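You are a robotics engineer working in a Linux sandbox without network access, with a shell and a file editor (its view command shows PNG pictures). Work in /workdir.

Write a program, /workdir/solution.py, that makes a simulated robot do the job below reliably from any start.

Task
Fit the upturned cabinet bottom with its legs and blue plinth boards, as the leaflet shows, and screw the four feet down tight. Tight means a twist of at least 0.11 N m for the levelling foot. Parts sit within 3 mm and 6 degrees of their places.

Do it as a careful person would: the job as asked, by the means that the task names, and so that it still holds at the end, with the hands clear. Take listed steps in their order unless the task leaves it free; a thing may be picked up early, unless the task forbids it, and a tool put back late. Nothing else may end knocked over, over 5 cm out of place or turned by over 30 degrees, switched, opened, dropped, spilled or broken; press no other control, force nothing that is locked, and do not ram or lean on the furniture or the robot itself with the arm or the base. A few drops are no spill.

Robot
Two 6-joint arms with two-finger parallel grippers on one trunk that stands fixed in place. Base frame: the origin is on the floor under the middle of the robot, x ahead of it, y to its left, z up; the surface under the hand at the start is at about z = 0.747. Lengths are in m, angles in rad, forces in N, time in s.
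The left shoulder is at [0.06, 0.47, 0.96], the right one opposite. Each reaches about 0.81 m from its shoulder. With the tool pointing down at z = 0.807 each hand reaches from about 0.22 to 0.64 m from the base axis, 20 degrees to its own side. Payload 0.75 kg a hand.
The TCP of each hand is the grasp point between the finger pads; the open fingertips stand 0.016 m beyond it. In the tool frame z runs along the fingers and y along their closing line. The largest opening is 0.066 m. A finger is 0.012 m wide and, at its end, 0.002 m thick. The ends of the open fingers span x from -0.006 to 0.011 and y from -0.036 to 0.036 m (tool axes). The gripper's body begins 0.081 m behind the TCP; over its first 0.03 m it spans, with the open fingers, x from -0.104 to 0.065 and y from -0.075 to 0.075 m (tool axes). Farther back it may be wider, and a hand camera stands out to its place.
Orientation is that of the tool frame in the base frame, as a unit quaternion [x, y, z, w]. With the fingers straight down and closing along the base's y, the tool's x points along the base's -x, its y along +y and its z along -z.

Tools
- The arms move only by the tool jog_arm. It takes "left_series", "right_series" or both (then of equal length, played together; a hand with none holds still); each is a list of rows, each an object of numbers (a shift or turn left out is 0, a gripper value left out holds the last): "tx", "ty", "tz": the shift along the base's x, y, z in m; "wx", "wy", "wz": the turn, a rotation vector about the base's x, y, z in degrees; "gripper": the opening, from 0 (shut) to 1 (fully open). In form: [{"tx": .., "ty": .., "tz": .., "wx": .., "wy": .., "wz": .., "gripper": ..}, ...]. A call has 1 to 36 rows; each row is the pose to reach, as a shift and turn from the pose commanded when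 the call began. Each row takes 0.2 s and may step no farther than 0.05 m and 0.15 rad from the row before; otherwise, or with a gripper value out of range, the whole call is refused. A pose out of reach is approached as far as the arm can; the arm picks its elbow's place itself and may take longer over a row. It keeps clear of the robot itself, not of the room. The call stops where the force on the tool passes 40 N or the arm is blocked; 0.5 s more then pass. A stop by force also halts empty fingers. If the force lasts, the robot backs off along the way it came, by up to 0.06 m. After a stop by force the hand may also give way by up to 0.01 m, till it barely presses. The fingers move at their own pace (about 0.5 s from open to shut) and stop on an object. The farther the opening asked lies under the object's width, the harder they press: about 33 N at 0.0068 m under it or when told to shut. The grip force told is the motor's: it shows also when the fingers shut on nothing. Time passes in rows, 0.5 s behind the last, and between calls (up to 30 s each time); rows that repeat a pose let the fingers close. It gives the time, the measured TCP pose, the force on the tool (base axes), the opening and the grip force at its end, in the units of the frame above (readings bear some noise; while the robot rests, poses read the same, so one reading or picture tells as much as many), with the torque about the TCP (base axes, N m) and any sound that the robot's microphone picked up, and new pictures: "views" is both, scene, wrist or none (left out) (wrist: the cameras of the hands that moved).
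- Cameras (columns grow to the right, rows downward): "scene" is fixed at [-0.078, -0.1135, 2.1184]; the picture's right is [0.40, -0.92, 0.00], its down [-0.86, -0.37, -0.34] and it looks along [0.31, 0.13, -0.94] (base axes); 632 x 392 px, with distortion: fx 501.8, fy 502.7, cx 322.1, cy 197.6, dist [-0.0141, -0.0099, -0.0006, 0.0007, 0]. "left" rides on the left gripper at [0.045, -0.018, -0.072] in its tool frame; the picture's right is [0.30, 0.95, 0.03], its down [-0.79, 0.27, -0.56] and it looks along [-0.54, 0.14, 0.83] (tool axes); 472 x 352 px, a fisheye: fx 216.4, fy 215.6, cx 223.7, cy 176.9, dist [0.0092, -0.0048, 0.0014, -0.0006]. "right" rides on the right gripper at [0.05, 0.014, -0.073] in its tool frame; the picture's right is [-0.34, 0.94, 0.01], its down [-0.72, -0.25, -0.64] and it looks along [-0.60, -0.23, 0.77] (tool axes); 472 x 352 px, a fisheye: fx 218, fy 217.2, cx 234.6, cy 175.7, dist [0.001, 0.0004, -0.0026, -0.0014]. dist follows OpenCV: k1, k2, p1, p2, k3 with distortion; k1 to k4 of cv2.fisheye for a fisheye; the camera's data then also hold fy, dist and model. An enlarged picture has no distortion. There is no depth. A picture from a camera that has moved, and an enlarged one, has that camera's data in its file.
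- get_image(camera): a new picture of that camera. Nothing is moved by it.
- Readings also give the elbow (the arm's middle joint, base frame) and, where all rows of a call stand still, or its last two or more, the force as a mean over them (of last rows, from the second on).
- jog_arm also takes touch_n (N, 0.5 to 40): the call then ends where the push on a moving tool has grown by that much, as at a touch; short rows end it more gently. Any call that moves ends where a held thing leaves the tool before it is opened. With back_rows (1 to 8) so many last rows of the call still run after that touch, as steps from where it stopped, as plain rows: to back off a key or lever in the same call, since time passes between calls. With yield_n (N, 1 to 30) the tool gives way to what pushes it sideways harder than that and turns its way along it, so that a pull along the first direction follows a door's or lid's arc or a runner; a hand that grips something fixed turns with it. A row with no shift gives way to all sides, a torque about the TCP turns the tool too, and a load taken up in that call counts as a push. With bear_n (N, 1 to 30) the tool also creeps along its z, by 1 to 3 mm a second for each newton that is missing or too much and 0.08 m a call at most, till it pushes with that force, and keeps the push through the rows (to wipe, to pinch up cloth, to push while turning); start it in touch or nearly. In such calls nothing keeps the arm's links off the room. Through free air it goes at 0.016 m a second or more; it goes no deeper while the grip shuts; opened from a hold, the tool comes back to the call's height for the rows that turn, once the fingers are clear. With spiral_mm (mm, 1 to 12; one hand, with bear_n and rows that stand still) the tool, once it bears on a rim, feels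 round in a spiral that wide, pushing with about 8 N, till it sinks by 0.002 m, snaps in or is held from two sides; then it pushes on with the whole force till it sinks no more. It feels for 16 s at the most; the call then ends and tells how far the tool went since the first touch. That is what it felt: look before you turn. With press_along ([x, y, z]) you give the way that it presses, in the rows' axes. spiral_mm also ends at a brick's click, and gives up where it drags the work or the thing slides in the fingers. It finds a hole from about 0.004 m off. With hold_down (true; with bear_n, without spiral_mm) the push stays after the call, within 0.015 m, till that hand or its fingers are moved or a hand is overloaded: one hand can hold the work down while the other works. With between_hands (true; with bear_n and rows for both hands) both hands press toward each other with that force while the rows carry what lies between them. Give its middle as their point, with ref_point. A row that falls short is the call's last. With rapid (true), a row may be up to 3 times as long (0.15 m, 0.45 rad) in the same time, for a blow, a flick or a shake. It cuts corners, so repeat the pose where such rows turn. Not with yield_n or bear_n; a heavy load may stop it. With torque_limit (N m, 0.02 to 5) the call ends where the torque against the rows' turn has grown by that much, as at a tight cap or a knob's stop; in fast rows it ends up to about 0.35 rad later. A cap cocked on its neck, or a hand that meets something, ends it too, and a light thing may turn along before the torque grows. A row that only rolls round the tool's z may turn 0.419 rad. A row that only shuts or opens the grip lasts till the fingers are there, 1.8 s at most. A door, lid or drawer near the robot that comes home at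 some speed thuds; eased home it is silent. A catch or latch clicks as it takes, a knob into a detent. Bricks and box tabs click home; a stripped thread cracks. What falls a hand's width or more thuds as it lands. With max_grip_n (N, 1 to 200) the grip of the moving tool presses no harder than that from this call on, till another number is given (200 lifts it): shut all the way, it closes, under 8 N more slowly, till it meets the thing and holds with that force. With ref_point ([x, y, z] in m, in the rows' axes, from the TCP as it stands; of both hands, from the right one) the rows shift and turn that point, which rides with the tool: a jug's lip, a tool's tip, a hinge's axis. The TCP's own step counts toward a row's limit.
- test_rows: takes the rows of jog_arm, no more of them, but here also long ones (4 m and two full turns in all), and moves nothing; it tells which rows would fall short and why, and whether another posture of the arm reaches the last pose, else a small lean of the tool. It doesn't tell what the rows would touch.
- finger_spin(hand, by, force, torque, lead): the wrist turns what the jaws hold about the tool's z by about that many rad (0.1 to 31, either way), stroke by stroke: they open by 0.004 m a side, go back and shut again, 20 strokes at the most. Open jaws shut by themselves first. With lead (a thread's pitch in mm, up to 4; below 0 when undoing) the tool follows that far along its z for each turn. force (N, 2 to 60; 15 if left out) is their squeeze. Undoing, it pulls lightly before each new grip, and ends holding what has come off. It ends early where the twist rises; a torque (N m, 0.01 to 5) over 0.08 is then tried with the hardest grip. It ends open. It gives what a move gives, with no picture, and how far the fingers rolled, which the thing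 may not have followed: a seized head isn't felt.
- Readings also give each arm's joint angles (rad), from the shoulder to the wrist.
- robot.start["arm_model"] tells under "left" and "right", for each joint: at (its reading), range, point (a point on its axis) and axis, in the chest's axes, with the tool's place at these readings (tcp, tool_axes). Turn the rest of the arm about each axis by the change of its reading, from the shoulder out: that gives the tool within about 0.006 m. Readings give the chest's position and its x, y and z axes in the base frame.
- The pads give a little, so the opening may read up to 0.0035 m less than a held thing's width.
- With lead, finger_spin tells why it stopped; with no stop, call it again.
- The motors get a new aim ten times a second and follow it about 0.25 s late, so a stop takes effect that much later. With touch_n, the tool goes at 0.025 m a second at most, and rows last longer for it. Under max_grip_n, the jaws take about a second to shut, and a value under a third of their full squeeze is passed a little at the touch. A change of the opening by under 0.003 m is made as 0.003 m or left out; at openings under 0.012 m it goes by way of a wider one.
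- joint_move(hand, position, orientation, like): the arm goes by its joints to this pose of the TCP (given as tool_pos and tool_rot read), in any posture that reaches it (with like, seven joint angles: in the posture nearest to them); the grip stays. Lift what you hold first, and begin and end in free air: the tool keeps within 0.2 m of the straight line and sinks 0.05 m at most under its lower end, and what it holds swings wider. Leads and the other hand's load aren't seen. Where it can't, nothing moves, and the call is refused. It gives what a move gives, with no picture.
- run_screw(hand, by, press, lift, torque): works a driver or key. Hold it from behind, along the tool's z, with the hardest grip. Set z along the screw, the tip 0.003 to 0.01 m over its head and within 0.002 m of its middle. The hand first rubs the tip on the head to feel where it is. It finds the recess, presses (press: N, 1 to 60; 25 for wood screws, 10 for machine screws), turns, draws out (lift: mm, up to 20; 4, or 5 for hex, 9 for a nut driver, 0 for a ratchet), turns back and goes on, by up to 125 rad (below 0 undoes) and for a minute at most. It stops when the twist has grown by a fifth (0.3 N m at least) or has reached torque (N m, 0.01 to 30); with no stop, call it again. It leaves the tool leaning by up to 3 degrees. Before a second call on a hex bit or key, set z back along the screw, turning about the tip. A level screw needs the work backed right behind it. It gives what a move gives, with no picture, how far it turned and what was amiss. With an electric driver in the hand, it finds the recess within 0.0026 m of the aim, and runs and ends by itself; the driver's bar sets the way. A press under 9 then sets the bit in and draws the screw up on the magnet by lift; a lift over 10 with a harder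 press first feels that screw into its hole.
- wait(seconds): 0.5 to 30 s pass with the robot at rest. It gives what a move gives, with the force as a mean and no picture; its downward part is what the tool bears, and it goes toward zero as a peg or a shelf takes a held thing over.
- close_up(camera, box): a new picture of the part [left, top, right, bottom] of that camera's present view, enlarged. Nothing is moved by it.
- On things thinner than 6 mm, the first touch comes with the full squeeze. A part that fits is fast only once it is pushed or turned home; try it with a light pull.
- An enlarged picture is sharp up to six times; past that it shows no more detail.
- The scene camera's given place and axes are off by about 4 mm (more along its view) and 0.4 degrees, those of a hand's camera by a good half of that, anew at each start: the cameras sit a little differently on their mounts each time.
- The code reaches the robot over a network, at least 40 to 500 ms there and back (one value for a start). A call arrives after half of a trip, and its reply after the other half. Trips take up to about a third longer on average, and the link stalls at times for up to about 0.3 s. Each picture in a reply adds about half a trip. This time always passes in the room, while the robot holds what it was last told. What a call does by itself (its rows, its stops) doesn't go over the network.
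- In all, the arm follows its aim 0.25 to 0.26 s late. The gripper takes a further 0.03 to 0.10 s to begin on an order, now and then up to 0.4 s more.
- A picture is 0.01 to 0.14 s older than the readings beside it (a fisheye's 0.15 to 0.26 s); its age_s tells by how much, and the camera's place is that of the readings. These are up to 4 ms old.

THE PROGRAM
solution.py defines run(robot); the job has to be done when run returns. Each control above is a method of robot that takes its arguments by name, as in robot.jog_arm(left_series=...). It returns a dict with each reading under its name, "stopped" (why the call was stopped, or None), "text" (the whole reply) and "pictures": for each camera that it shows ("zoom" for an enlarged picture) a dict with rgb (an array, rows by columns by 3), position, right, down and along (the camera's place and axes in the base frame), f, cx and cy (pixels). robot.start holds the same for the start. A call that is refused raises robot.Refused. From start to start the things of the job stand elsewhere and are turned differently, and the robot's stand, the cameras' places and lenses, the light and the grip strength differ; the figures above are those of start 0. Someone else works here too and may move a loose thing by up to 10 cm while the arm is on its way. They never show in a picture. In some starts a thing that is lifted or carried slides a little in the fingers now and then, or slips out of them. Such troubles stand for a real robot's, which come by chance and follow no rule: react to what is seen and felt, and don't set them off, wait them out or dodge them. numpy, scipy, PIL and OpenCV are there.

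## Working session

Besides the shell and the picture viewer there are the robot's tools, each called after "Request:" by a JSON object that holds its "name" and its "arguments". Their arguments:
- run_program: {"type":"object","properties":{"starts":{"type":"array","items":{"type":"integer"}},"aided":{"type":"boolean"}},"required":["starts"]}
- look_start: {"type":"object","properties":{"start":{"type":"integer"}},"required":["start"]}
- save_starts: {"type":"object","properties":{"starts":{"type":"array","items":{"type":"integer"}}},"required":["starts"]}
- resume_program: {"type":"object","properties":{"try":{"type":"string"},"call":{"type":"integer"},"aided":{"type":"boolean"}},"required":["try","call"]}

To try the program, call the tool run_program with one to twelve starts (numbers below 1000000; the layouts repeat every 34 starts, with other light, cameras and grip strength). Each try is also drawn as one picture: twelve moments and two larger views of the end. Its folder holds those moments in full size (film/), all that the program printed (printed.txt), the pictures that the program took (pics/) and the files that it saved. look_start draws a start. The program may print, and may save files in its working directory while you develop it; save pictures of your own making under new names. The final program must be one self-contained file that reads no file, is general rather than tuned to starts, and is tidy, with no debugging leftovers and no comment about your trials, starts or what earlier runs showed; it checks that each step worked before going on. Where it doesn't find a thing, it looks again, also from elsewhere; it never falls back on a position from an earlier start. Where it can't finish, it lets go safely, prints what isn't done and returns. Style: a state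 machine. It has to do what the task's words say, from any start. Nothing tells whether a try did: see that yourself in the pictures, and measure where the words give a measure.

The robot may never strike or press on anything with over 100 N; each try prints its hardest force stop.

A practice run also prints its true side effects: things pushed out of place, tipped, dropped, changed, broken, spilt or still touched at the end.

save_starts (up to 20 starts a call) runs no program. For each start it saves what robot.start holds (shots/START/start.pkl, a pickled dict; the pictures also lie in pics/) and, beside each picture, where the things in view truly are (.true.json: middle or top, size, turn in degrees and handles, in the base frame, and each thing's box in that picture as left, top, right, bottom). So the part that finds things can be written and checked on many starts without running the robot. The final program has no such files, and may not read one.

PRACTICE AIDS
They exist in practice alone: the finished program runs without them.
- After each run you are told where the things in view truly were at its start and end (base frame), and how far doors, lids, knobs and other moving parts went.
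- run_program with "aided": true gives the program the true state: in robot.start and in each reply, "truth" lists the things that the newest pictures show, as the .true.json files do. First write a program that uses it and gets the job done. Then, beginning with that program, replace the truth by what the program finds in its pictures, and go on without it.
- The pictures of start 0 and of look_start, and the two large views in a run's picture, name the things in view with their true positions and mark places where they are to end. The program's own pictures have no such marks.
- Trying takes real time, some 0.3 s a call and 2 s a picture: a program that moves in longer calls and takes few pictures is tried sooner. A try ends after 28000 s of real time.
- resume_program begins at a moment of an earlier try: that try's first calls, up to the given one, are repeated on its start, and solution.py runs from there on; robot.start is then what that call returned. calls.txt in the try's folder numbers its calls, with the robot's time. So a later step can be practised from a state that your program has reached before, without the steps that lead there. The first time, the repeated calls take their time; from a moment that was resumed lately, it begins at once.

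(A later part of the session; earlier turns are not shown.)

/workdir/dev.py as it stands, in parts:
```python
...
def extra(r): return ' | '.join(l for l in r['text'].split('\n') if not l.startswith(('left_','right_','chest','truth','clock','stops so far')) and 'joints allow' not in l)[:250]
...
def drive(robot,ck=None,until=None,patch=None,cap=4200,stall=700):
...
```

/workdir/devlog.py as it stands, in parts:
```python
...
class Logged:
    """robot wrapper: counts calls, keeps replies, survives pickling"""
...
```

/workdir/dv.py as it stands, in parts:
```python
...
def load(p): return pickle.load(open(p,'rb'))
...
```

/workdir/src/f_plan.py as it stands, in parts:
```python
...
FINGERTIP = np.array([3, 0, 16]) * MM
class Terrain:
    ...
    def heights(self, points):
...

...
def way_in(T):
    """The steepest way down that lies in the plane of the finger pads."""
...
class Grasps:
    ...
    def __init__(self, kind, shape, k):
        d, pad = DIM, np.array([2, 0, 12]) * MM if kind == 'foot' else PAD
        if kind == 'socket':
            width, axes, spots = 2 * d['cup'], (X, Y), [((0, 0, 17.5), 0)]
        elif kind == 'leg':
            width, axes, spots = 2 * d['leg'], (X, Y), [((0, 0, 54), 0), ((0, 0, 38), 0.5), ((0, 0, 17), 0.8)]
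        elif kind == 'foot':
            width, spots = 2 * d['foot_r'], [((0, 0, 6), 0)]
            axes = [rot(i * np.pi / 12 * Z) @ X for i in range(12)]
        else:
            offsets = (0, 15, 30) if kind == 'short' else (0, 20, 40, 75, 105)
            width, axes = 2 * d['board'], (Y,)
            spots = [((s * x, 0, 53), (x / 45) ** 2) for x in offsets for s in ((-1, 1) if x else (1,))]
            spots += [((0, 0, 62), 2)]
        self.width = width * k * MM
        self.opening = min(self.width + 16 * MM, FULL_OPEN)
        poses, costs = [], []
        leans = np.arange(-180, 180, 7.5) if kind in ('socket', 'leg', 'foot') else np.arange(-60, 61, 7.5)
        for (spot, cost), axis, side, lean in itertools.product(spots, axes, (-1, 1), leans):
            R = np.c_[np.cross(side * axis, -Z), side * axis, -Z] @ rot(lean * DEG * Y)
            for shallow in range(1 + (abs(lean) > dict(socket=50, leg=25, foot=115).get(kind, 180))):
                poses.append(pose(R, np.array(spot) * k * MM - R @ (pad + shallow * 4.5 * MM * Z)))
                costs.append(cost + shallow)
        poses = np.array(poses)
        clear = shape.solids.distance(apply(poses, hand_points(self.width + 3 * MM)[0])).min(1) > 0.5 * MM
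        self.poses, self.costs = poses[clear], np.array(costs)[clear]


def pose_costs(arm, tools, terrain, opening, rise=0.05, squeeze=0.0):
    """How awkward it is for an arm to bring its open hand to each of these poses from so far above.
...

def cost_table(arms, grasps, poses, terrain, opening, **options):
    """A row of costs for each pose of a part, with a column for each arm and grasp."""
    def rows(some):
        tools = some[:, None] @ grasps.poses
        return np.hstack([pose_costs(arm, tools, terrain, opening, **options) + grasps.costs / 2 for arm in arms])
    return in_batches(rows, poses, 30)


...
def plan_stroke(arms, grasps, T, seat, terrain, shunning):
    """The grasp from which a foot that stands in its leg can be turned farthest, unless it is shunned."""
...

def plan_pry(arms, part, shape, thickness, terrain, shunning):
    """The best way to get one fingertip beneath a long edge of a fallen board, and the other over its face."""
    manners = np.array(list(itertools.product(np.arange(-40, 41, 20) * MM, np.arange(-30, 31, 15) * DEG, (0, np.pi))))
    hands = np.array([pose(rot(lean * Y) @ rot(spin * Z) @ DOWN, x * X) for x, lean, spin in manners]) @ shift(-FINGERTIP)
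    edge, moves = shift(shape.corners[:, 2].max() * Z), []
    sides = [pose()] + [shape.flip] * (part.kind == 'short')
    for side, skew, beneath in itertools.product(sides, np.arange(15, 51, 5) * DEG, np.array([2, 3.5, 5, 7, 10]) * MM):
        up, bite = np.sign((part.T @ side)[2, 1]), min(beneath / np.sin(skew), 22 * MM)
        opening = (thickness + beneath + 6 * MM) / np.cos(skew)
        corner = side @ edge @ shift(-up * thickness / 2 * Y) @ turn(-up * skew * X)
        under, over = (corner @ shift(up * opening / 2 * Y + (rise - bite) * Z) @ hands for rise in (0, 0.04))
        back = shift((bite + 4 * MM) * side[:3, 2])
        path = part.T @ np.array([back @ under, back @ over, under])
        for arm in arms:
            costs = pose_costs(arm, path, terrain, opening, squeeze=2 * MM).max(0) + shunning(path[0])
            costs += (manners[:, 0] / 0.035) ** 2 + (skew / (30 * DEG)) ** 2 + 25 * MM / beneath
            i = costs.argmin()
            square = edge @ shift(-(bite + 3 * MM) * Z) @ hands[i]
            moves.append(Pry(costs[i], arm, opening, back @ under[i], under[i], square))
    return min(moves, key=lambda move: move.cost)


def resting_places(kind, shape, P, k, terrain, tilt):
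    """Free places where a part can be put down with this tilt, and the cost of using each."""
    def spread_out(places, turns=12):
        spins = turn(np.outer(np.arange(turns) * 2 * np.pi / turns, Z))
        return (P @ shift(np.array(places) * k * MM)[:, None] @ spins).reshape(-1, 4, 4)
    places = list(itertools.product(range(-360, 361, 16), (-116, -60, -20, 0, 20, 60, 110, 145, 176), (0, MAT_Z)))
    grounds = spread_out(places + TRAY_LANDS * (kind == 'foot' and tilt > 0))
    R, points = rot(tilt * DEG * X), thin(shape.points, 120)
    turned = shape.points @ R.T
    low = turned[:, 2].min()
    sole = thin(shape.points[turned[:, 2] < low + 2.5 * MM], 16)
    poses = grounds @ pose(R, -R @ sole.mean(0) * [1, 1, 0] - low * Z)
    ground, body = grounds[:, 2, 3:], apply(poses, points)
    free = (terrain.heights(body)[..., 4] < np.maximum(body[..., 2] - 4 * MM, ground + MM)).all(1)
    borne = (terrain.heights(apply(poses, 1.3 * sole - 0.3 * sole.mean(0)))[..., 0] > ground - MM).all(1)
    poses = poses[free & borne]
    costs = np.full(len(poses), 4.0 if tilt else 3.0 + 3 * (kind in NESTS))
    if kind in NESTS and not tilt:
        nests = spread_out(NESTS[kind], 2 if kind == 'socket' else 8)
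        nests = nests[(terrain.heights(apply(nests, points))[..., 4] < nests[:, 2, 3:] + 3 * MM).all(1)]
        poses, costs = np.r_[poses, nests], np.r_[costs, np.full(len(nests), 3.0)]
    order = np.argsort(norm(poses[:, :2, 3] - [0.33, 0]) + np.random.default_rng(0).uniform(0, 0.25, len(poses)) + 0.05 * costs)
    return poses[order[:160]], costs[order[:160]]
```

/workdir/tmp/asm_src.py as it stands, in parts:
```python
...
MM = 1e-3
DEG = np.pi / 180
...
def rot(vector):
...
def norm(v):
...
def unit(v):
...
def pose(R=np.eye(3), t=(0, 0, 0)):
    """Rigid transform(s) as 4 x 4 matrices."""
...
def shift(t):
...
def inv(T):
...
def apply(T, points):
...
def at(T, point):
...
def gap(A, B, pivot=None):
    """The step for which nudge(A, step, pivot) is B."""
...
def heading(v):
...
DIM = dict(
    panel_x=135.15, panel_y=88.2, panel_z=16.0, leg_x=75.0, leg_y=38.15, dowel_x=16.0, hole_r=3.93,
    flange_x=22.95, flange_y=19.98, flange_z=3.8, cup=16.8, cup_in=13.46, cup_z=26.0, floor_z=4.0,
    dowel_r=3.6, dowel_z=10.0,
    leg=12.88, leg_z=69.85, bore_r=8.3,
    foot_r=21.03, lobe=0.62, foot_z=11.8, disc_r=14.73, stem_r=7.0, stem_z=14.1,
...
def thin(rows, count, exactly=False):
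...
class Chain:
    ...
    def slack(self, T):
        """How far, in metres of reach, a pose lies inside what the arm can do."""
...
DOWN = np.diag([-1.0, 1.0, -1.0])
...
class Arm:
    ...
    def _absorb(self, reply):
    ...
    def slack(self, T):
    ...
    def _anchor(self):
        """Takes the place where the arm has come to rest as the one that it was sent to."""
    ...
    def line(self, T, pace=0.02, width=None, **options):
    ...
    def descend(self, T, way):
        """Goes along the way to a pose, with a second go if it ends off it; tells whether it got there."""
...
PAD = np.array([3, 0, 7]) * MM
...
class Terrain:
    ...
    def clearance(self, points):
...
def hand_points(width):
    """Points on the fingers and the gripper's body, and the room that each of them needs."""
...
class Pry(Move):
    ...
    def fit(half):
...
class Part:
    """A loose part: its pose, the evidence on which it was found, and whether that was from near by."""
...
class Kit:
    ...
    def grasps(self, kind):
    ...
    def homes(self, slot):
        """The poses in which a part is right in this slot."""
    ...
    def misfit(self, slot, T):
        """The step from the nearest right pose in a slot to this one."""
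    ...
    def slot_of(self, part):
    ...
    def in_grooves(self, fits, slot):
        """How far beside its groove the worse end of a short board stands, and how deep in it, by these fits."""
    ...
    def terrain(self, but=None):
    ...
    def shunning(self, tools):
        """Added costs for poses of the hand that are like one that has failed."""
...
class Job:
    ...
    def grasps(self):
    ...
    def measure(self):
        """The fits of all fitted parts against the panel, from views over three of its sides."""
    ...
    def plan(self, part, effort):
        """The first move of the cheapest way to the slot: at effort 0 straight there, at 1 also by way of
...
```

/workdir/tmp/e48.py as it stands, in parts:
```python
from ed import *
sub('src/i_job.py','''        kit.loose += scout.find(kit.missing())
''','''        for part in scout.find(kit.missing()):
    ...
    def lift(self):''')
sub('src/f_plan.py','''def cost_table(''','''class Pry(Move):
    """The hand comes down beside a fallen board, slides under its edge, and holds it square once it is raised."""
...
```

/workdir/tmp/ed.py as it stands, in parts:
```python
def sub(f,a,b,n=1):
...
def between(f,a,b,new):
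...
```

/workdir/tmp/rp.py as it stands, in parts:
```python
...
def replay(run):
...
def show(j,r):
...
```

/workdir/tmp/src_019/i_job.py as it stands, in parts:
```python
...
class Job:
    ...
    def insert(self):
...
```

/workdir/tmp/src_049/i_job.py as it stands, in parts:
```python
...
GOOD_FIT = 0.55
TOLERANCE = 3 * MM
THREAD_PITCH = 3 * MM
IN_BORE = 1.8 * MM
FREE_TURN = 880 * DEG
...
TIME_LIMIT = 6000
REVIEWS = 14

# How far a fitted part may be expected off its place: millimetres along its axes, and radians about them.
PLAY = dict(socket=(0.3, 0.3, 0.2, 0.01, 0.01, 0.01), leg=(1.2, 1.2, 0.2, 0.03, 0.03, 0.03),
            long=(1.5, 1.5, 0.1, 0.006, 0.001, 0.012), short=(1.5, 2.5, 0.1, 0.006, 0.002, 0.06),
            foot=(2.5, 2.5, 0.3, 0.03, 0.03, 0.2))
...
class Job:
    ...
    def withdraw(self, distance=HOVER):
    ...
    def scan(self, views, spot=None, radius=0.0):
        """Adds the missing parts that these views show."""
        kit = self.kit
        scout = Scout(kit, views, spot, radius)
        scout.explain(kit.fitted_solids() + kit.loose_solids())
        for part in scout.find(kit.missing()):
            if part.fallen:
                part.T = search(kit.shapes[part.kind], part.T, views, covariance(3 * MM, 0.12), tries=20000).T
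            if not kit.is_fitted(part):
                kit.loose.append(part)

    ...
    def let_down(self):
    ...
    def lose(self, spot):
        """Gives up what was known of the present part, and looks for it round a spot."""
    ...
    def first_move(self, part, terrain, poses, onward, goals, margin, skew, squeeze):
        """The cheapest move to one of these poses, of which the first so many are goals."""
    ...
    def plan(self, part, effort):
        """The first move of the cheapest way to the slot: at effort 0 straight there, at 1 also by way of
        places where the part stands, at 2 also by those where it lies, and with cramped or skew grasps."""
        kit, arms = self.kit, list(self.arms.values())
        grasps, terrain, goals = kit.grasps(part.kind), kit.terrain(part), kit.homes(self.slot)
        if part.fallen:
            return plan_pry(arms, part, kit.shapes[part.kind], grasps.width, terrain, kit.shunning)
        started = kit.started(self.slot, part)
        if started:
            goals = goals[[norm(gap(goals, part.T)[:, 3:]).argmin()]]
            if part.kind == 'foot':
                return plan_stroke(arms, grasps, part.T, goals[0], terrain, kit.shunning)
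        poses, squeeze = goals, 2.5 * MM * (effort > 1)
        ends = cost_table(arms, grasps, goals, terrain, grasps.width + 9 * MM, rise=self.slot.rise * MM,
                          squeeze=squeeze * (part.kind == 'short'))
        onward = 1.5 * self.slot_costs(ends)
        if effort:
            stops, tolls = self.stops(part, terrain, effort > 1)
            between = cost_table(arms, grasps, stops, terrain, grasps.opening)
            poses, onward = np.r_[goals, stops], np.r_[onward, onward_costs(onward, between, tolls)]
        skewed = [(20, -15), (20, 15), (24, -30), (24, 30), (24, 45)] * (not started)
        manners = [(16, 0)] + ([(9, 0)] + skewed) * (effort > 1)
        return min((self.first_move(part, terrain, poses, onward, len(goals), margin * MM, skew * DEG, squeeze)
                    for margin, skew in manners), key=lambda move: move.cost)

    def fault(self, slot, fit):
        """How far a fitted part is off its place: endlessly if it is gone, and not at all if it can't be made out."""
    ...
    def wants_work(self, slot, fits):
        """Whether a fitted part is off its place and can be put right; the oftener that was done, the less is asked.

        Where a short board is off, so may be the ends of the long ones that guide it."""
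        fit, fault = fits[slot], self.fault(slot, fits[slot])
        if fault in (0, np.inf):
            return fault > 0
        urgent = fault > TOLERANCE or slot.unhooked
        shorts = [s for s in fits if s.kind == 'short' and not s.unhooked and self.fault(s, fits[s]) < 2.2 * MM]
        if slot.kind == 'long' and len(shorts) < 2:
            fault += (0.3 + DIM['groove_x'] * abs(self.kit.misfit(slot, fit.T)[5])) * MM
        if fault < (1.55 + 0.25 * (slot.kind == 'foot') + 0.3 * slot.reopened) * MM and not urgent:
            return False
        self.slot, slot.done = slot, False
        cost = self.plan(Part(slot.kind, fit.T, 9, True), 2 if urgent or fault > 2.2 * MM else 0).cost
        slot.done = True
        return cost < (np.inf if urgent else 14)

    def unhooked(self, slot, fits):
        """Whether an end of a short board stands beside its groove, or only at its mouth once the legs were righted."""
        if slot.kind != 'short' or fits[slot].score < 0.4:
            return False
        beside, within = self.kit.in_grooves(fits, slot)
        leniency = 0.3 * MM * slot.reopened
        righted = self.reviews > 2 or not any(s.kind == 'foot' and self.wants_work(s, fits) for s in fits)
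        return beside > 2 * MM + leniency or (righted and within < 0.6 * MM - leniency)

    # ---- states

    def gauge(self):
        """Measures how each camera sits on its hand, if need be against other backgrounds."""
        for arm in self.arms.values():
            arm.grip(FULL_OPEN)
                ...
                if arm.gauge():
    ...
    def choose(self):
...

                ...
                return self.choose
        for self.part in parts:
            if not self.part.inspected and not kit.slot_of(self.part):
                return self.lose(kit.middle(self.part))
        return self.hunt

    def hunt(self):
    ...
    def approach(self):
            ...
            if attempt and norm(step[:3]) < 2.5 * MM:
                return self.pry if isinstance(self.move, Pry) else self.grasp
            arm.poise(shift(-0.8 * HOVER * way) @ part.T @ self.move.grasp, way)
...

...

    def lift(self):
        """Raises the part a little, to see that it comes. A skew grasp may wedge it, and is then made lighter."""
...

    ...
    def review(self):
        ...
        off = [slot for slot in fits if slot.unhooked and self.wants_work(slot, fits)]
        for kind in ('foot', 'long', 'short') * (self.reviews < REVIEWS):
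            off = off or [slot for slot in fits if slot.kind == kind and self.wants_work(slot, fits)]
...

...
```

View /workdir/tmp/m1.png

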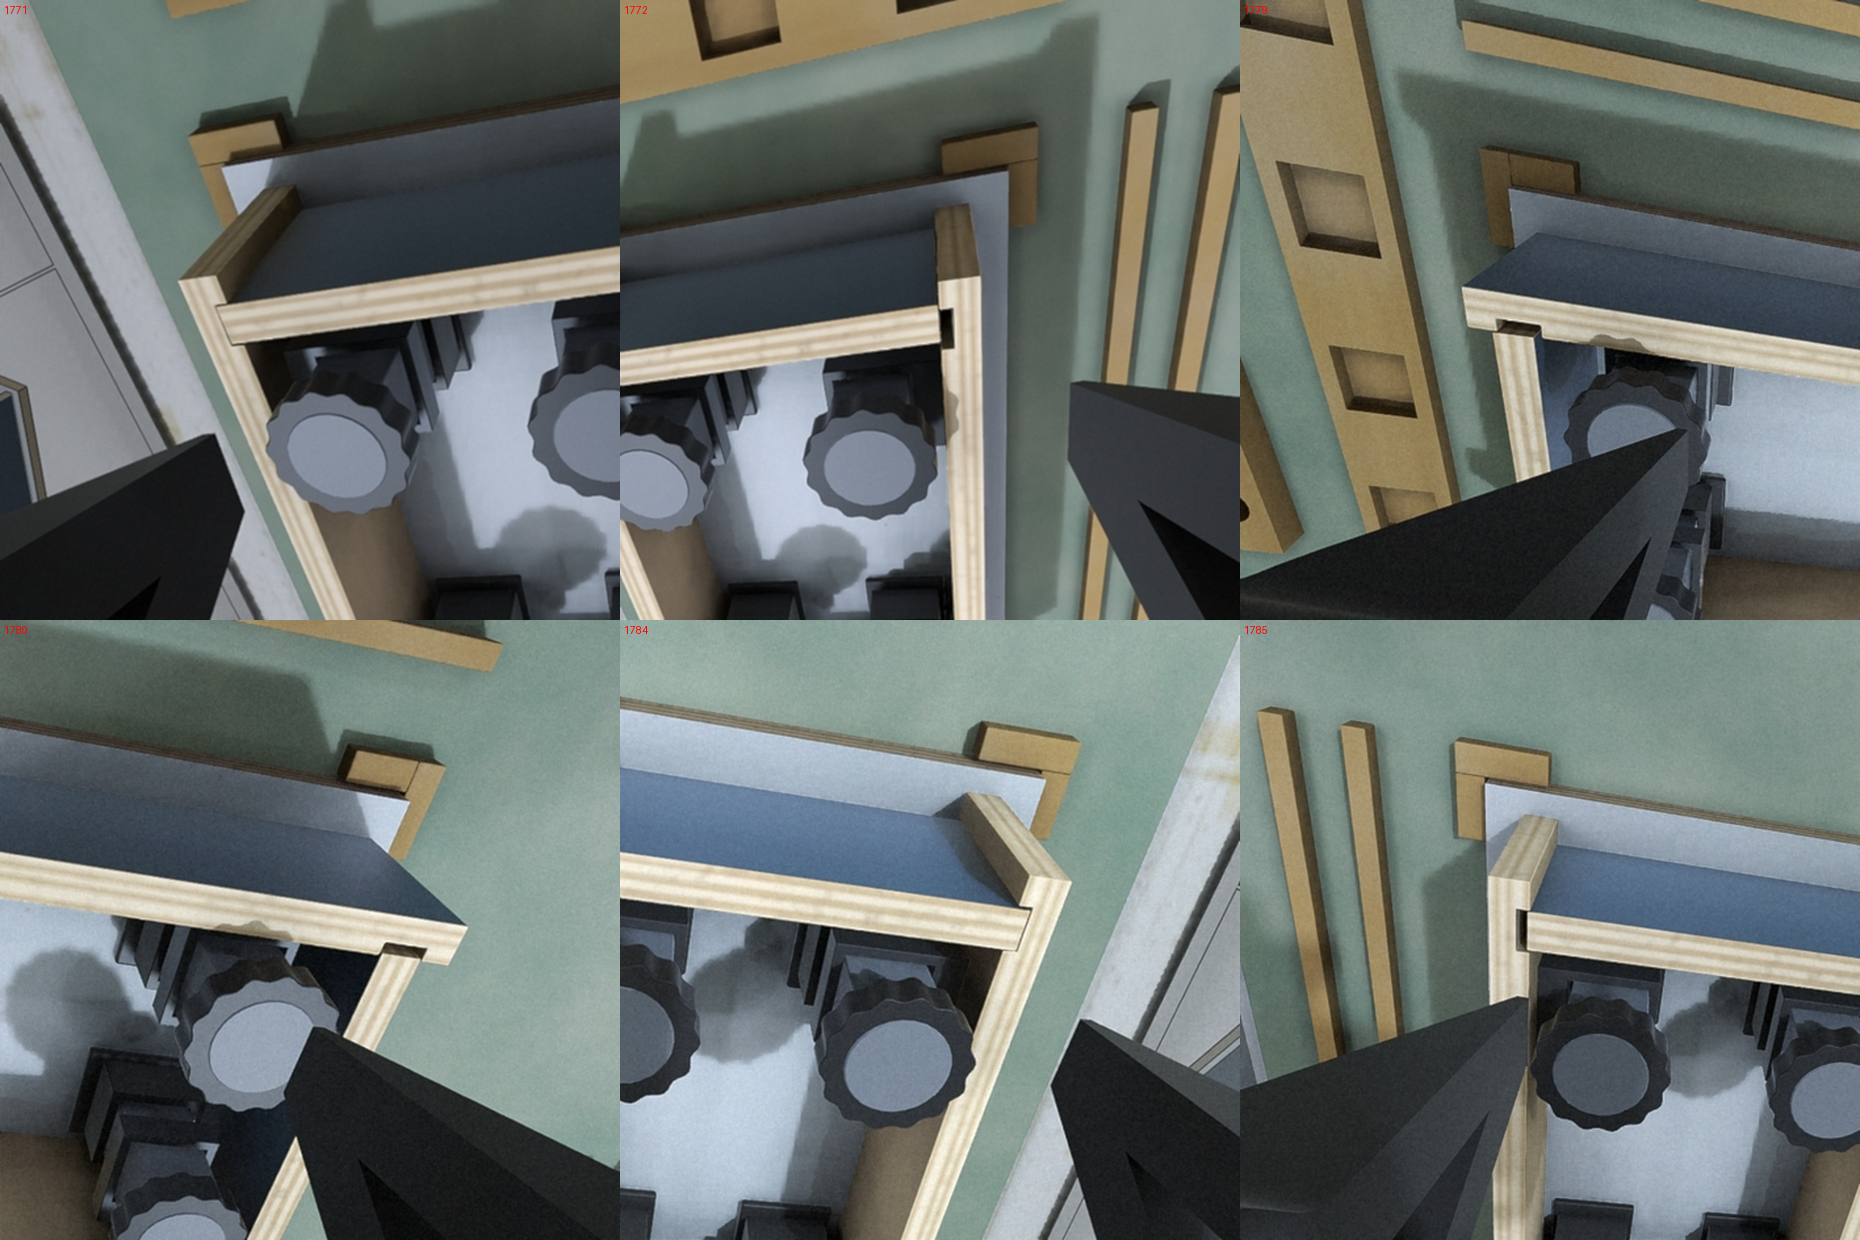

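View /workdir/tmp/m2.png

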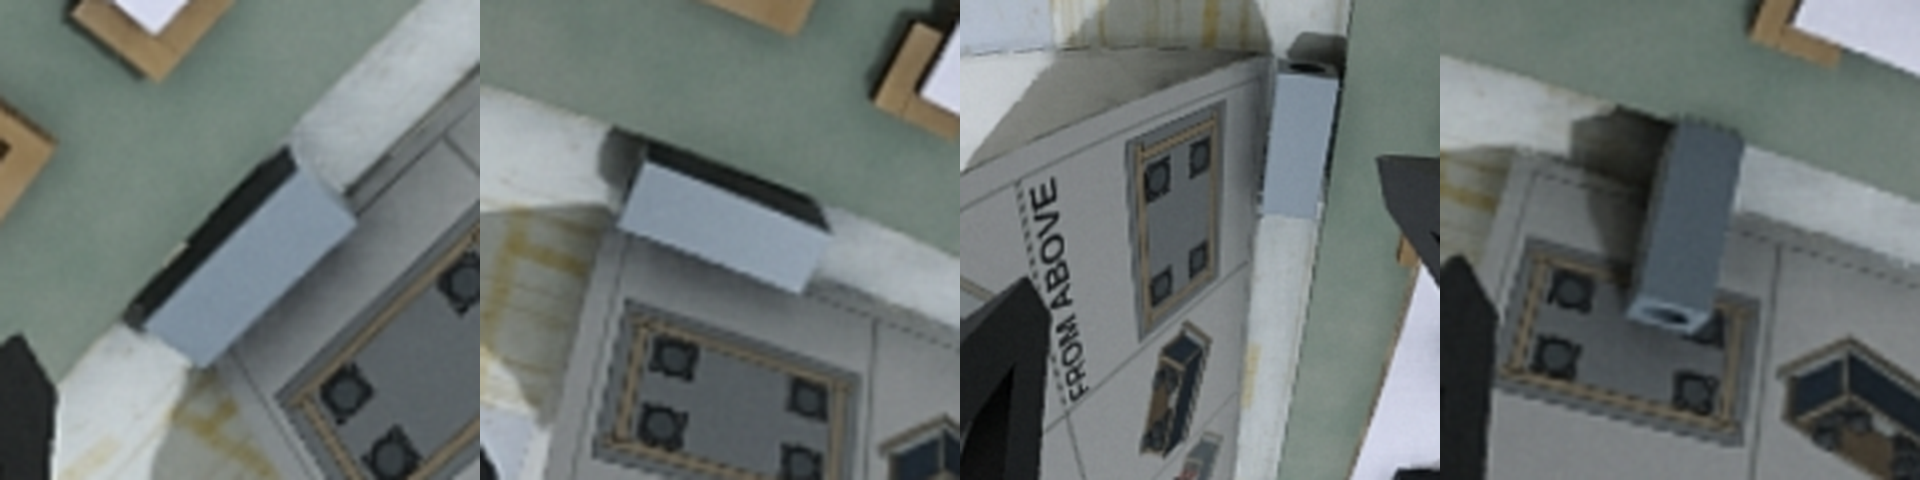

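```bash
cd /workdir/tmp; sed -n 557,565p ../runs/049_start151/calls.txt | tr '\n' ';'; cat > t146.py <<'E'
from rp import *
j,R,rv=replay('049_start146'); kit=j.kit
R.i=rv[-1][0]; fits=j.measure(); print(show(j,fits))
for a in j.arms.values(): a.robot=None
pickle.dump((j,fits),open('t146.pkl','wb'))
E
cat > u146.py <<'E'
from rp import *
j,fits=load('t146.pkl'); kit=j.kit; print(f1(kit.P[:3,3]*1e3),heading(kit.P[:3,0])/DEG)
for s in kit.slots[8:12]:
    for un in (False,True)[:1+(s.kind=='short')]:
        j.slot=s; s.done=False; s.unhooked=un
        o=[]
        for e in (0,1,2):
            m=j.plan(Part(s.kind,fits[s].T,9,True),e); o.append('%.1f %s %s'%(m.cost,m.arm.side,m.final))
        print(s.name,un,o); s.done=True
E
time python t146.py; time python u146.py
```

```text
557 913.9 s close_up;558 915.8 s jog_arm;559 917.1 s jog_arm;560 918.5 s jog_arm;561 920.1 s jog_arm;562 928.2 s jog_arm;563 931.0 s jog_arm;564 932.3 s wait;565 932.6 s get_image;flB(0.7,-1.1,y0.0) nlB(0.2,0.7,y-0.1) lsB(0.3,-1.2,y0.1)G0.3/0.9 rsB(-0.5,-1.6,y1.2)G1.9/0.1 flF(0.2,-0.3) frF(0.3,-1.1) nlF(0.2,-0.1) nrF(0.2,0.6)
[475.7 110.9 768.1] 90.22647979779418
far long board False ['1.4 left True', '1.4 left True', '1.4 left True']
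near long board False ['0.0 left True', '0.0 left True', '0.0 left True']
left short board False ['4.9 left True', '4.9 left True', '4.9 left True']
left short board True ['inf left True', '9.9 left False', '9.9 left False']
right short board False ['inf left True', 'inf left True', 'inf left True']
right short board True ['inf left True', 'inf left True', 'inf left True']
real	0m33.807s
user	0m35.366s
sys	0m0.344s

real	0m12.274s
user	0m12.468s
sys	0m0.208s
```

```bash
cd /workdir; head -30 runs/046_start141/solution.py; echo ---; head -30 runs/048_start19/solution.py; echo ---; sed -n 1,60p src/e_arm.py | grep -n "robot.start\|def __init__" ; sed -n 42,58p src/e_arm.py; cat devlog.py | head -50; grep -n "def thin" -A4 src/*.py; grep -n "def finger_section" -A6 src/*.py; cat tmp/ed.py; grep -h "PRY\|held" runs/048_start19/trace.txt runs/048_start19/printed.txt runs/048_start21/printed.txt | head
```

```text
import sys; sys.path.insert(0,'/workdir')
from dev import *
def run(robot):
    fall(robot,cap=700,stall=700)
---
import sys; sys.path.insert(0,'/workdir')
from dev import *
import os
def run(robot):
    fd=os.open('/workdir/tmp/cnt',os.O_WRONLY|os.O_APPEND|os.O_CREAT); os.write(fd,b'x'); n=os.fstat(fd).st_size
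    fall(robot,'short' if n<=2 else 'long',rounds=4 if n<=2 else 2,cap=600,stall=600)
---
48:    def __init__(self, robot, side):
50:        start = robot.start
    return solids


class Arm:
    """Moves one hand to poses given in the world that the cameras see."""

    def __init__(self, robot, side):
        self.robot, self.side, self.other = robot, side, None
        start = robot.start
        self.chain = Chain(start['arm_model'][side], np.array(start['chest position']))
        self.play, self.held = np.zeros(6), None
        self.reading = self._read(start)
        self.told_mount = inv(self.reading) @ View(start['pictures'][side]).T
        self.calibration = Calibration(self.chain, self.told_mount)
        self._absorb(start)
        self._anchor()
        self.first_posture = self.posture
import pickle,glob,sys,types,os,time
def build():
    src=''.join(open(f).read() for f in sorted(glob.glob('/workdir/src/[a-z]_*.py')))
    open('asm_src.py','w').write(src)
    m=types.ModuleType('asm'); sys.modules['asm']=m
    exec(compile(src,os.path.abspath('asm_src.py'),'exec'),m.__dict__); return m
class Logged:
    """robot wrapper: counts calls, keeps replies, survives pickling"""
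    real=None
    def __init__(s,robot): Logged.real=robot; s.start=robot.start; s.Refused=robot.Refused; s.n=0; s.log=[]; s.truth=robot.start.get('truth')
    def __getstate__(s): return {'n':s.n}
    def __setstate__(s,d): s.__dict__.update(d); s.log=[]; s.start=Logged.real.start if Logged.real else None; s.Refused=Logged.real.Refused if Logged.real else Exception; s.truth=None
    def __getattr__(s,name):
        if name.startswith('__'): raise AttributeError(name)
        def f(**k):
            r=getattr(Logged.real,name)(**k); s.n+=1
            s.log.append((s.n,name,k,r)); s.truth=r.get('truth',s.truth)
            if len(s.log)>=40: s.save()
            return r
        return f
    def save(s):
        if s.log: pickle.dump(s.log,open('log%04d.pkl'%s.n,'wb')); s.log=[]
def checkpoint(obj,n): pickle.dump(obj,open(f'ck{n}.pkl','wb'))
src/c_vision.py:250:def thin(rows, count, exactly=False):
src/c_vision.py-251-    return rows[np.linspace(0, len(rows) - 1, count if exactly else min(count, len(rows))).astype(int)]
src/c_vision.py-252-
src/c_vision.py-253-
src/c_vision.py-254-def search(shape, T, views, spread, others=Solids(), tries=4000, keep=6):
src/e_arm.py:26:def finger_section(z):
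src/e_arm.py-27-    """Lowest x, highest x and thickness of a finger at this place along the tool."""
src/e_arm.py-28-    d = 16 * MM - z
src/e_arm.py-29-    return -2 * MM - 0.35 * d, 9.5 * MM + 0.23 * d, min(2.2 * MM + 0.43 * d, 30 * MM)
src/e_arm.py-30-
src/e_arm.py-31-
src/e_arm.py-32-def finger_solids(width):
def sub(f,a,b,n=1):
    f='/workdir/'+f; s=open(f).read(); assert s.count(a)>=1,(f,a); open(f,'w').write(s.replace(a,b) if n==0 else s.replace(a,b,n))
def between(f,a,b,new):
    f='/workdir/'+f; s=open(f).read(); i=s.index(a); k=s.index(b,i+1) if b else len(s); open(f,'w').write(s[:i]+new+s[k:])
PRY #60 t=176 real=229 
PRY #86 t=237 real=315 
held 1 [362.0 576.0 794.0] t0; [329.0 478.0 833.0] t45
held 2 [362.0 576.0 794.0] t0; [328.0 512.0 828.0] t41
```

```bash
cd /workdir/tmp; cat > v146.py <<'E'
from rp import *
j,fits=load('t146.pkl'); kit=j.kit
s=kit.slots[11]; s.done=False; part=Part('short',fits[s].T,9,True); terrain=kit.terrain(part); k=kit.k; w=kit.grasps('short').width
for side,arm in j.arms.items():
  for z in (53,62,67):
    for x in (-20,-10,0,10,20):
        best=None
        for sd in (-1,1):
            for lean in np.arange(-60,61,7.5):
                R = np.c_[np.cross(sd * Y, -Z), sd * Y, -Z] @ rot(lean * DEG * Y)
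                T=kit.homes(s)[0]@pose(R,np.array([x,0,z])*k*MM-R@PAD)
                sl=min(arm.slack(T),arm.slack(shift(.085*Z)@T)+2*MM); pts,needs=hand_points(w+9*MM)
                room=(terrain.clearance(apply(T,pts))-needs).min()
                if sl>0 and (best is None or room>best[0]): best=(room,sl,lean)
        if best and best[0]>-0.004: print(side,z,x,'room %.1f slack %.1f lean %.0f'%(best[0]*1e3,best[1]*1e3,best[2]))
E
python v146.py
```

```text
left 62 -10 room -1.6 slack 3.4 lean -22
left 67 -20 room -2.1 slack 29.6 lean -38
left 67 -10 room 1.8 slack 6.1 lean 22
right 67 -20 room -2.1 slack 20.7 lean -38
right 67 -10 room -0.6 slack 10.3 lean -30
```

```bash
cd /workdir/tmp; cat > e1.py <<'E'
from ed import *
sub('src/f_plan.py',"""            spots += [((0, 0, 62), 2)]
""","""            spots += [((0, 0, 62), 2)]
            spots += [((x, 0, z), cost) for x in (-10, 10) for z, cost in ((62, 3), (67, 6)) if kind == 'short']
""")
sub('src/f_plan.py',"""def cost_table(""",'''class Shove(Move):
    """The shut fingers come down behind a part that is hemmed in, and push it along the ground by a stroke."""

    def __init__(self, cost, arm, behind, stroke):
        super().__init__(cost, arm, behind, 0.0, None, False)
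        self.stroke = stroke


def cost_table(''')
sub('src/f_plan.py',"""def resting_places(""",'''def free_pushes(part, kit, terrain, way):
    """The shifts along a way by which a part can slide without meeting something or losing its ground."""
    pushes, middle = np.outer(np.arange(0, 0.25, 0.015), way), kit.middle(part)
    room = terrain.clearance(apply(part.T, thin(kit.shapes[part.kind].points, 200)) + pushes[:, None])
    ground = terrain.heights(middle + pushes)[:, 0]
    free = (room > np.minimum(room[0], 0) - 4 * MM).all(1) & (ground > ground[0] - 4 * MM)
    free &= (abs(apply(inv(kit.P), middle + pushes)[:, :2]) < [0.36, 0.165]).all(1)
    return pushes[1:np.cumprod(free).sum()]


def plan_shoves(arms, part, kit, taking):
    """The ways to push a part to where it can be taken; taking gives what that costs at a pose."""
    around, whole, middle, moves = kit.terrain(part), kit.terrain(), kit.middle(part), []
    for yaw in heading(kit.P[:3, 0]) + np.arange(8) * np.pi / 4:
        way = rot(yaw * Z) @ X
        pushes = free_pushes(part, kit, around, way)
        tolls = [taking(shift(push) @ part.T, around) + norm(push) / 0.04 for push in pushes]
        if not np.isfinite(tolls).any():
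            continue
        push = pushes[min(np.argmin(tolls) + 1, len(pushes) - 1)]
        rear = middle + ((apply(part.T, kit.shapes[part.kind].corners) - middle) @ way).min() * way
        for arm, lean, spin, standoff in itertools.product(arms, (0, 15, 30, 45), (0, np.pi), (14, 20, 28)):
            outward = rot(heading(middle - arm.chain.shoulder) * Z) @ -Y
            R = rot(lean * DEG * outward) @ rot((yaw + spin) * Z) @ DOWN
            behind, stroke = pose(R, rear - standoff * MM * way - R @ FINGERTIP), push + (standoff - 8) * MM * way
            path = shift(np.outer(np.linspace(0, 1, 15), stroke)) @ behind
            cost = (pose_costs(arm, path[:1], whole, 0) + kit.shunning(path[:1]))[0] + min(tolls)
            cost += pose_costs(arm, path, around, 0, squeeze=MM).max()
            moves.append(Shove(cost, arm, inv(part.T) @ behind, stroke))
    return [move for move in moves if np.isfinite(move.cost)]


def resting_places(''')
sub('src/i_job.py',"""        if part.fallen:
            return plan_pry(arms, part, kit.shapes[part.kind], grasps.width, terrain, kit.shunning)
        started""","""        started""")
sub('src/i_job.py',"""        return min((self.first_move(part, terrain, poses, onward, len(goals), margin * MM, skew * DEG, squeeze)
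                    for margin, skew in manners), key=lambda move: move.cost)
""",'''        moves = [self.first_move(part, terrain, poses, onward, len(goals), margin * MM, skew * DEG, squeeze)
                 for margin, skew in manners]
        if part.fallen and effort > 1:
            moves.append(plan_pry(arms, part.T, kit.shapes[part.kind], grasps.width, terrain, kit.shunning))
        return min(moves, key=lambda move: move.cost)

    def taking(self, T, terrain):
        """What it would cost to get hold of the present part, if it lay at this pose."""
        arms = list(self.arms.values())
        if self.part.fallen:
            return plan_pry(arms, T, self.shape, self.grasps.width, terrain, self.kit.shunning).cost
        return cost_table(arms, self.grasps, T[None], terrain, self.grasps.opening).min()
''')
sub('src/i_job.py',"""        places where the part stands, at 2 also by those where it lies, and with cramped or skew grasps.""","""        places where the part stands, at 2 also by those where it lies, with cramped or skew grasps, or by prying.""")
sub('src/f_plan.py',"def plan_pry(arms, part, shape","def plan_pry(arms, T, shape")
sub('src/f_plan.py',"np.sign((part.T @ side)[2, 1])","np.sign((T @ side)[2, 1])")
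sub('src/f_plan.py',"path = part.T @ np.array([back @ under","path = T @ np.array([back @ under")
sub('src/i_job.py',"""        for self.part in parts:
            if not self.part.inspected and not kit.slot_of(self.part):
                return self.lose(kit.middle(self.part))
        return self.hunt
""",'''        return self.ponder

    def ponder(self):
        """No known part can be taken where it lies: looks at each from near by, and then seeks a way to push it free."""
        kit = self.kit
        parts = [part for part in kit.loose if part.kind == self.slot.kind and not kit.slot_of(part)]
        for self.part in parts:
            if not self.part.inspected:
                return self.lose(kit.middle(self.part))
        for self.part in [part for part in parts if part.evidence > 2.5]:
            moves = plan_shoves(self.arms.values(), self.part, kit, self.taking)
            if moves:
                self.move = min(moves, key=lambda move: move.cost)
                return self.approach
        return self.hunt
''')
sub('src/i_job.py',"return self.pry if isinstance(self.move, Pry) else self.grasp","return {Move: self.grasp, Pry: self.pry, Shove: self.shove}[type(self.move)]")
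sub('src/i_job.py',"""    def lift(self):""",'''    def shove(self):
        """Pushes the part out to where there is room for the fingers, and looks at it afresh."""
        arm, stroke, behind = self.arm, self.move.stroke, self.part.T @ self.move.grasp
        if arm.descend(behind, way_in(behind)):
            arm.line(shift(stroke) @ behind, 0.004, free=False, touch_n=15)
            arm.line(shift(-8 * MM * unit(stroke)) @ arm.T, 0.004)
        pushed = gap(behind, arm.T)[:3]
        self.withdraw()
        self.let_down()
        return self.lose(self.kit.middle(self.part) + pushed)

    def lift(self):''')
# the frame is closed up
sub('src/i_job.py',"""            if part.kind == 'foot':
                return plan_stroke(arms, grasps, part.T, goals[0], terrain, kit.shunning)
""","""            if part.kind == 'foot':
                return plan_stroke(arms, grasps, part.T, goals[0], terrain, kit.shunning)
            if part.kind == 'long' and all(slot.done for slot in kit.slots if slot.kind == 'short'):
                goals = goals @ shift(SNUG * Y)
""")
sub('src/i_job.py',"TOLERANCE = 3 * MM\n","TOLERANCE = 3 * MM\nSNUG = 0.7 * MM\n")
sub('src/i_job.py',"""        shorts = [s for s in fits if s.kind == 'short' and not s.unhooked and self.fault(s, fits[s]) < 2.2 * MM]
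        if slot.kind == 'long' and len(shorts) < 2:
            fault += (0.3 + DIM['groove_x'] * abs(self.kit.misfit(slot, fit.T)[5])) * MM
""","""        astray = [s for s in fits if s.kind == 'short'
                  and (s.unhooked or self.shallow(s, fits) or self.fault(s, fits[s]) > 2.2 * MM)]
        if slot.kind == 'long' and (astray or sum(s.kind == 'short' for s in fits) < 2):
            fault += (0.3 + DIM['groove_x'] * abs(self.kit.misfit(slot, fit.T)[5])) * MM
        fault += SNUG * self.shallow(slot, fits)
""")
between('src/i_job.py',"    def unhooked(self","    # ---- states",'''    def shallow(self, slot, fits):
        """Whether an end of a short board reaches only to the mouth of its groove."""
        return (slot.kind == 'short' and fits[slot].score > 0.4
                and self.kit.in_grooves(fits, slot)[1] < (0.6 - 0.2 * slot.reopened) * MM)

    def unhooked(self, slot, fits):
        """Whether an end of a short board stands beside its groove, or stays at its mouth once all was righted."""
        if slot.kind != 'short' or fits[slot].score < 0.4:
            return False
        if self.kit.in_grooves(fits, slot)[0] > (2 + 0.3 * slot.reopened) * MM:
            return True
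        return self.shallow(slot, fits) and (
            self.reviews > 4 or not any(s.kind in RIGHTED and self.wants_work(s, fits) for s in fits))

''')
sub('src/i_job.py',"for kind in ('foot', 'long', 'short') * (self.reviews < REVIEWS):","for kind in RIGHTED * (self.reviews < REVIEWS):")
sub('src/i_job.py',"REVIEWS = 14\n","REVIEWS = 14\n\n# The kinds of fitted part that can be put right in the finished work, in the order in which that is done.\nRIGHTED = ('foot', 'long', 'short')\n")
E
python e1.py; cat > u151.py <<'E'
from rp import *
j,out=load('t151.pkl'); kit=j.kit; p=out[708]; kit.loose=[q for q in kit.loose if q.evidence>3]
t=time.time(); s=j.ponder(); m=j.move; print(s.__name__,time.time()-t)
if m: T=p.T@m.grasp; print(m.cost,m.arm.side,f1(m.stroke*1e3),f1(at(inv(kit.P),at(T,FINGERTIP))*1e3),np.arccos(-T[2,2])/DEG)
j,fits=load('t146.pkl'); j.reviews=2
print([(s.name,j.wants_work(s,fits),j.unhooked(s,fits)) for s in fits if s.kind in ('long','short')])
E
python u151.py & python u146.py; wait
```

```text
approach 0.6987779140472412
5.774395661479629 right [-18.8 -206.1 0.0] [-111.6 -148.6 -11.8] 14.999999999999797
[('far long board', np.True_, False), ('near long board', False, False), ('left short board', False, np.False_), ('right short board', np.False_, False)]
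[475.7 110.9 768.1] 90.22647979779418
far long board False ['1.4 left True', '1.4 left True', '1.4 left True']
near long board False ['0.0 left True', '0.0 left True', '0.0 left True']
left short board False ['4.9 left True', '4.9 left True', '4.9 left True']
left short board True ['inf left True', '9.9 left False', '9.9 left False']
right short board False ['14.6 left True', '14.6 left True', '14.6 left True']
right short board True ['inf left True', '25.9 left False', '25.4 left False']
```

```bash
cd /workdir/tmp; cat > e2.py <<'E'
from ed import *
sub('src/f_plan.py',"""            for shallow in range(1 + (abs(lean) > dict(socket=50, leg=25, foot=115).get(kind, 180))):
                poses.append(pose(R, np.array(spot) * k * MM - R @ (pad + shallow * 4.5 * MM * Z)))
                costs.append(cost + shallow)
""","""            sideways = abs(lean) > dict(socket=50, leg=25, foot=115).get(kind, 180)
            for less, toll in [(0, 0)] + [(4.5, 1)] * int(sideways) + [(12, 5)] * int(kind == 'leg' and 40 < abs(lean) < 95):
                poses.append(pose(R, np.array(spot) * k * MM - R @ (pad + less * MM * Z)))
                costs.append(cost + toll)
""")
sub('src/f_plan.py',"[0.36, 0.165]","[0.33, 0.165]")
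sub('src/i_job.py',"""        fault += SNUG * self.shallow(slot, fits)
""","""        shallow = self.shallow(slot, fits)
        fault += SNUG * shallow
""")
sub('src/i_job.py',"2 if urgent or fault > 2.2 * MM else 0).cost","2 if urgent or shallow or fault > 2.2 * MM else 0).cost")
sub('src/i_job.py',"return cost < (np.inf if urgent else 14)","return cost < (np.inf if urgent or shallow else 14)")
E
python e2.py; python u151.py; cd ..; cat > solution.py <<'E'
import sys; sys.path.insert(0,'/workdir')
from dev import *
def run(robot):
    print(extra(robot.start))
    j,out=pickle.load(open('/workdir/tmp/t151.pkl','rb')); R=devlog.Logged(robot)
    for a in j.arms.values(): a.robot=R; a._absorb(robot.start); a._anchor()
    j.kit.loose=[p for p in j.kit.loose if p.evidence>2.8 and p.kind!='leg']; j.spot=j.arm.T[:3,3]
    pickle.dump((R,j,'inspect'),open('/workdir/tmp/x.pkl','wb'))
    drive(robot,ck='../tmp/x.pkl',until=lambda j,n:n=='enter',cap=330,stall=330)
E
```

```text
approach 0.42397284507751465
4.467074309053153 right [-6.5 -71.7 0.0] [-111.6 -148.6 -11.8] 14.999999999999797
[('far long board', np.True_, False), ('near long board', False, False), ('left short board', False, np.False_), ('right short board', np.True_, False)]
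```

Request:
{"name": "resume_program", "arguments": {"try": "049_start151", "call": 652, "aided": false}}

```text
start 151: the program ran to its end; ended at 1452 s after 100 calls; force stops 0; side effects: pb leg2 is still touched; picture: runs/052_start151/film.png
truly, at the start (base frame, m): leg socket middle [0.301, 0.12, 0.786], turned 86.0 degrees; square leg middle [0.29, -0.18, 0.803], turned -95.0 degrees; leg socket middle [0.296, 0.047, 0.786], turned -108.0 degrees; square leg middle [0.349, -0.149, 0.801], turned 177.0 degrees; leg socket middle [0.291, -0.027, 0.786], turned 86.0 degrees; square leg middle [0.579, -0.146, 0.789], turned 86.0 degrees; leg socket middle [0.29, -0.091, 0.786], turned 92.0 degrees; square leg middle [0.531, -0.235, 0.801], turned 15.0 degrees; long plinth board middle [0.429, 0.189, 0.801], turned -10.0 degrees; short plinth board middle [0.313, -0.314, 0.801], turned 176.0 degrees; long plinth board middle [0.409, 0.429, 0.778], turned 26.0 degrees; short plinth board middle [0.466, -0.325, 0.801], turned 176.0 degrees; levelling foot middle [0.418, -0.373, 0.769], turned 92.0 degrees; levelling foot middle [0.31, -0.37, 0.769], turned 158.0 degrees; levelling foot middle [0.409, -0.256, 0.784], turned -123.0 degrees; levelling foot middle [0.472, -0.26, 0.784], turned -58.0 degrees
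truly, at the end (base frame, m): leg socket middle [0.399, 0.075, 0.79], turned 86.0 degrees; square leg middle [0.399, 0.075, 0.819], turned 86.0 degrees; square leg middle [0.471, 0.069, 0.819], turned 86.0 degrees; leg socket middle [0.461, -0.072, 0.79], turned 86.0 degrees; square leg middle [0.389, -0.064, 0.86], turned 86.0 degrees; leg socket middle [0.389, -0.067, 0.79], turned 86.0 degrees; square leg middle [0.461, -0.072, 0.819], turned 86.0 degrees; long plinth board middle [0.429, 0.189, 0.801], turned -10.0 degrees; short plinth board middle [0.313, -0.314, 0.801], turned 176.0 degrees; long plinth board middle [0.409, 0.43, 0.778], turned 26.0 degrees; short plinth board middle [0.466, -0.325, 0.801], turned 176.0 degrees; levelling foot middle [0.418, -0.373, 0.769], turned 92.0 degrees; levelling foot middle [0.31, -0.37, 0.769], turned 158.0 degrees; levelling foot middle [0.409, -0.256, 0.784], turned -123.0 degrees; levelling foot middle [0.472, -0.26, 0.784], turned -58.0 degrees; plinth kit board middle [0.406, 0.002, 0.771], turned -94.0 degrees
stopped in row 5 (right hand): the held thing left the tool; the commanded pose is now the measured one
7 done; reviews 0 real 267
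```

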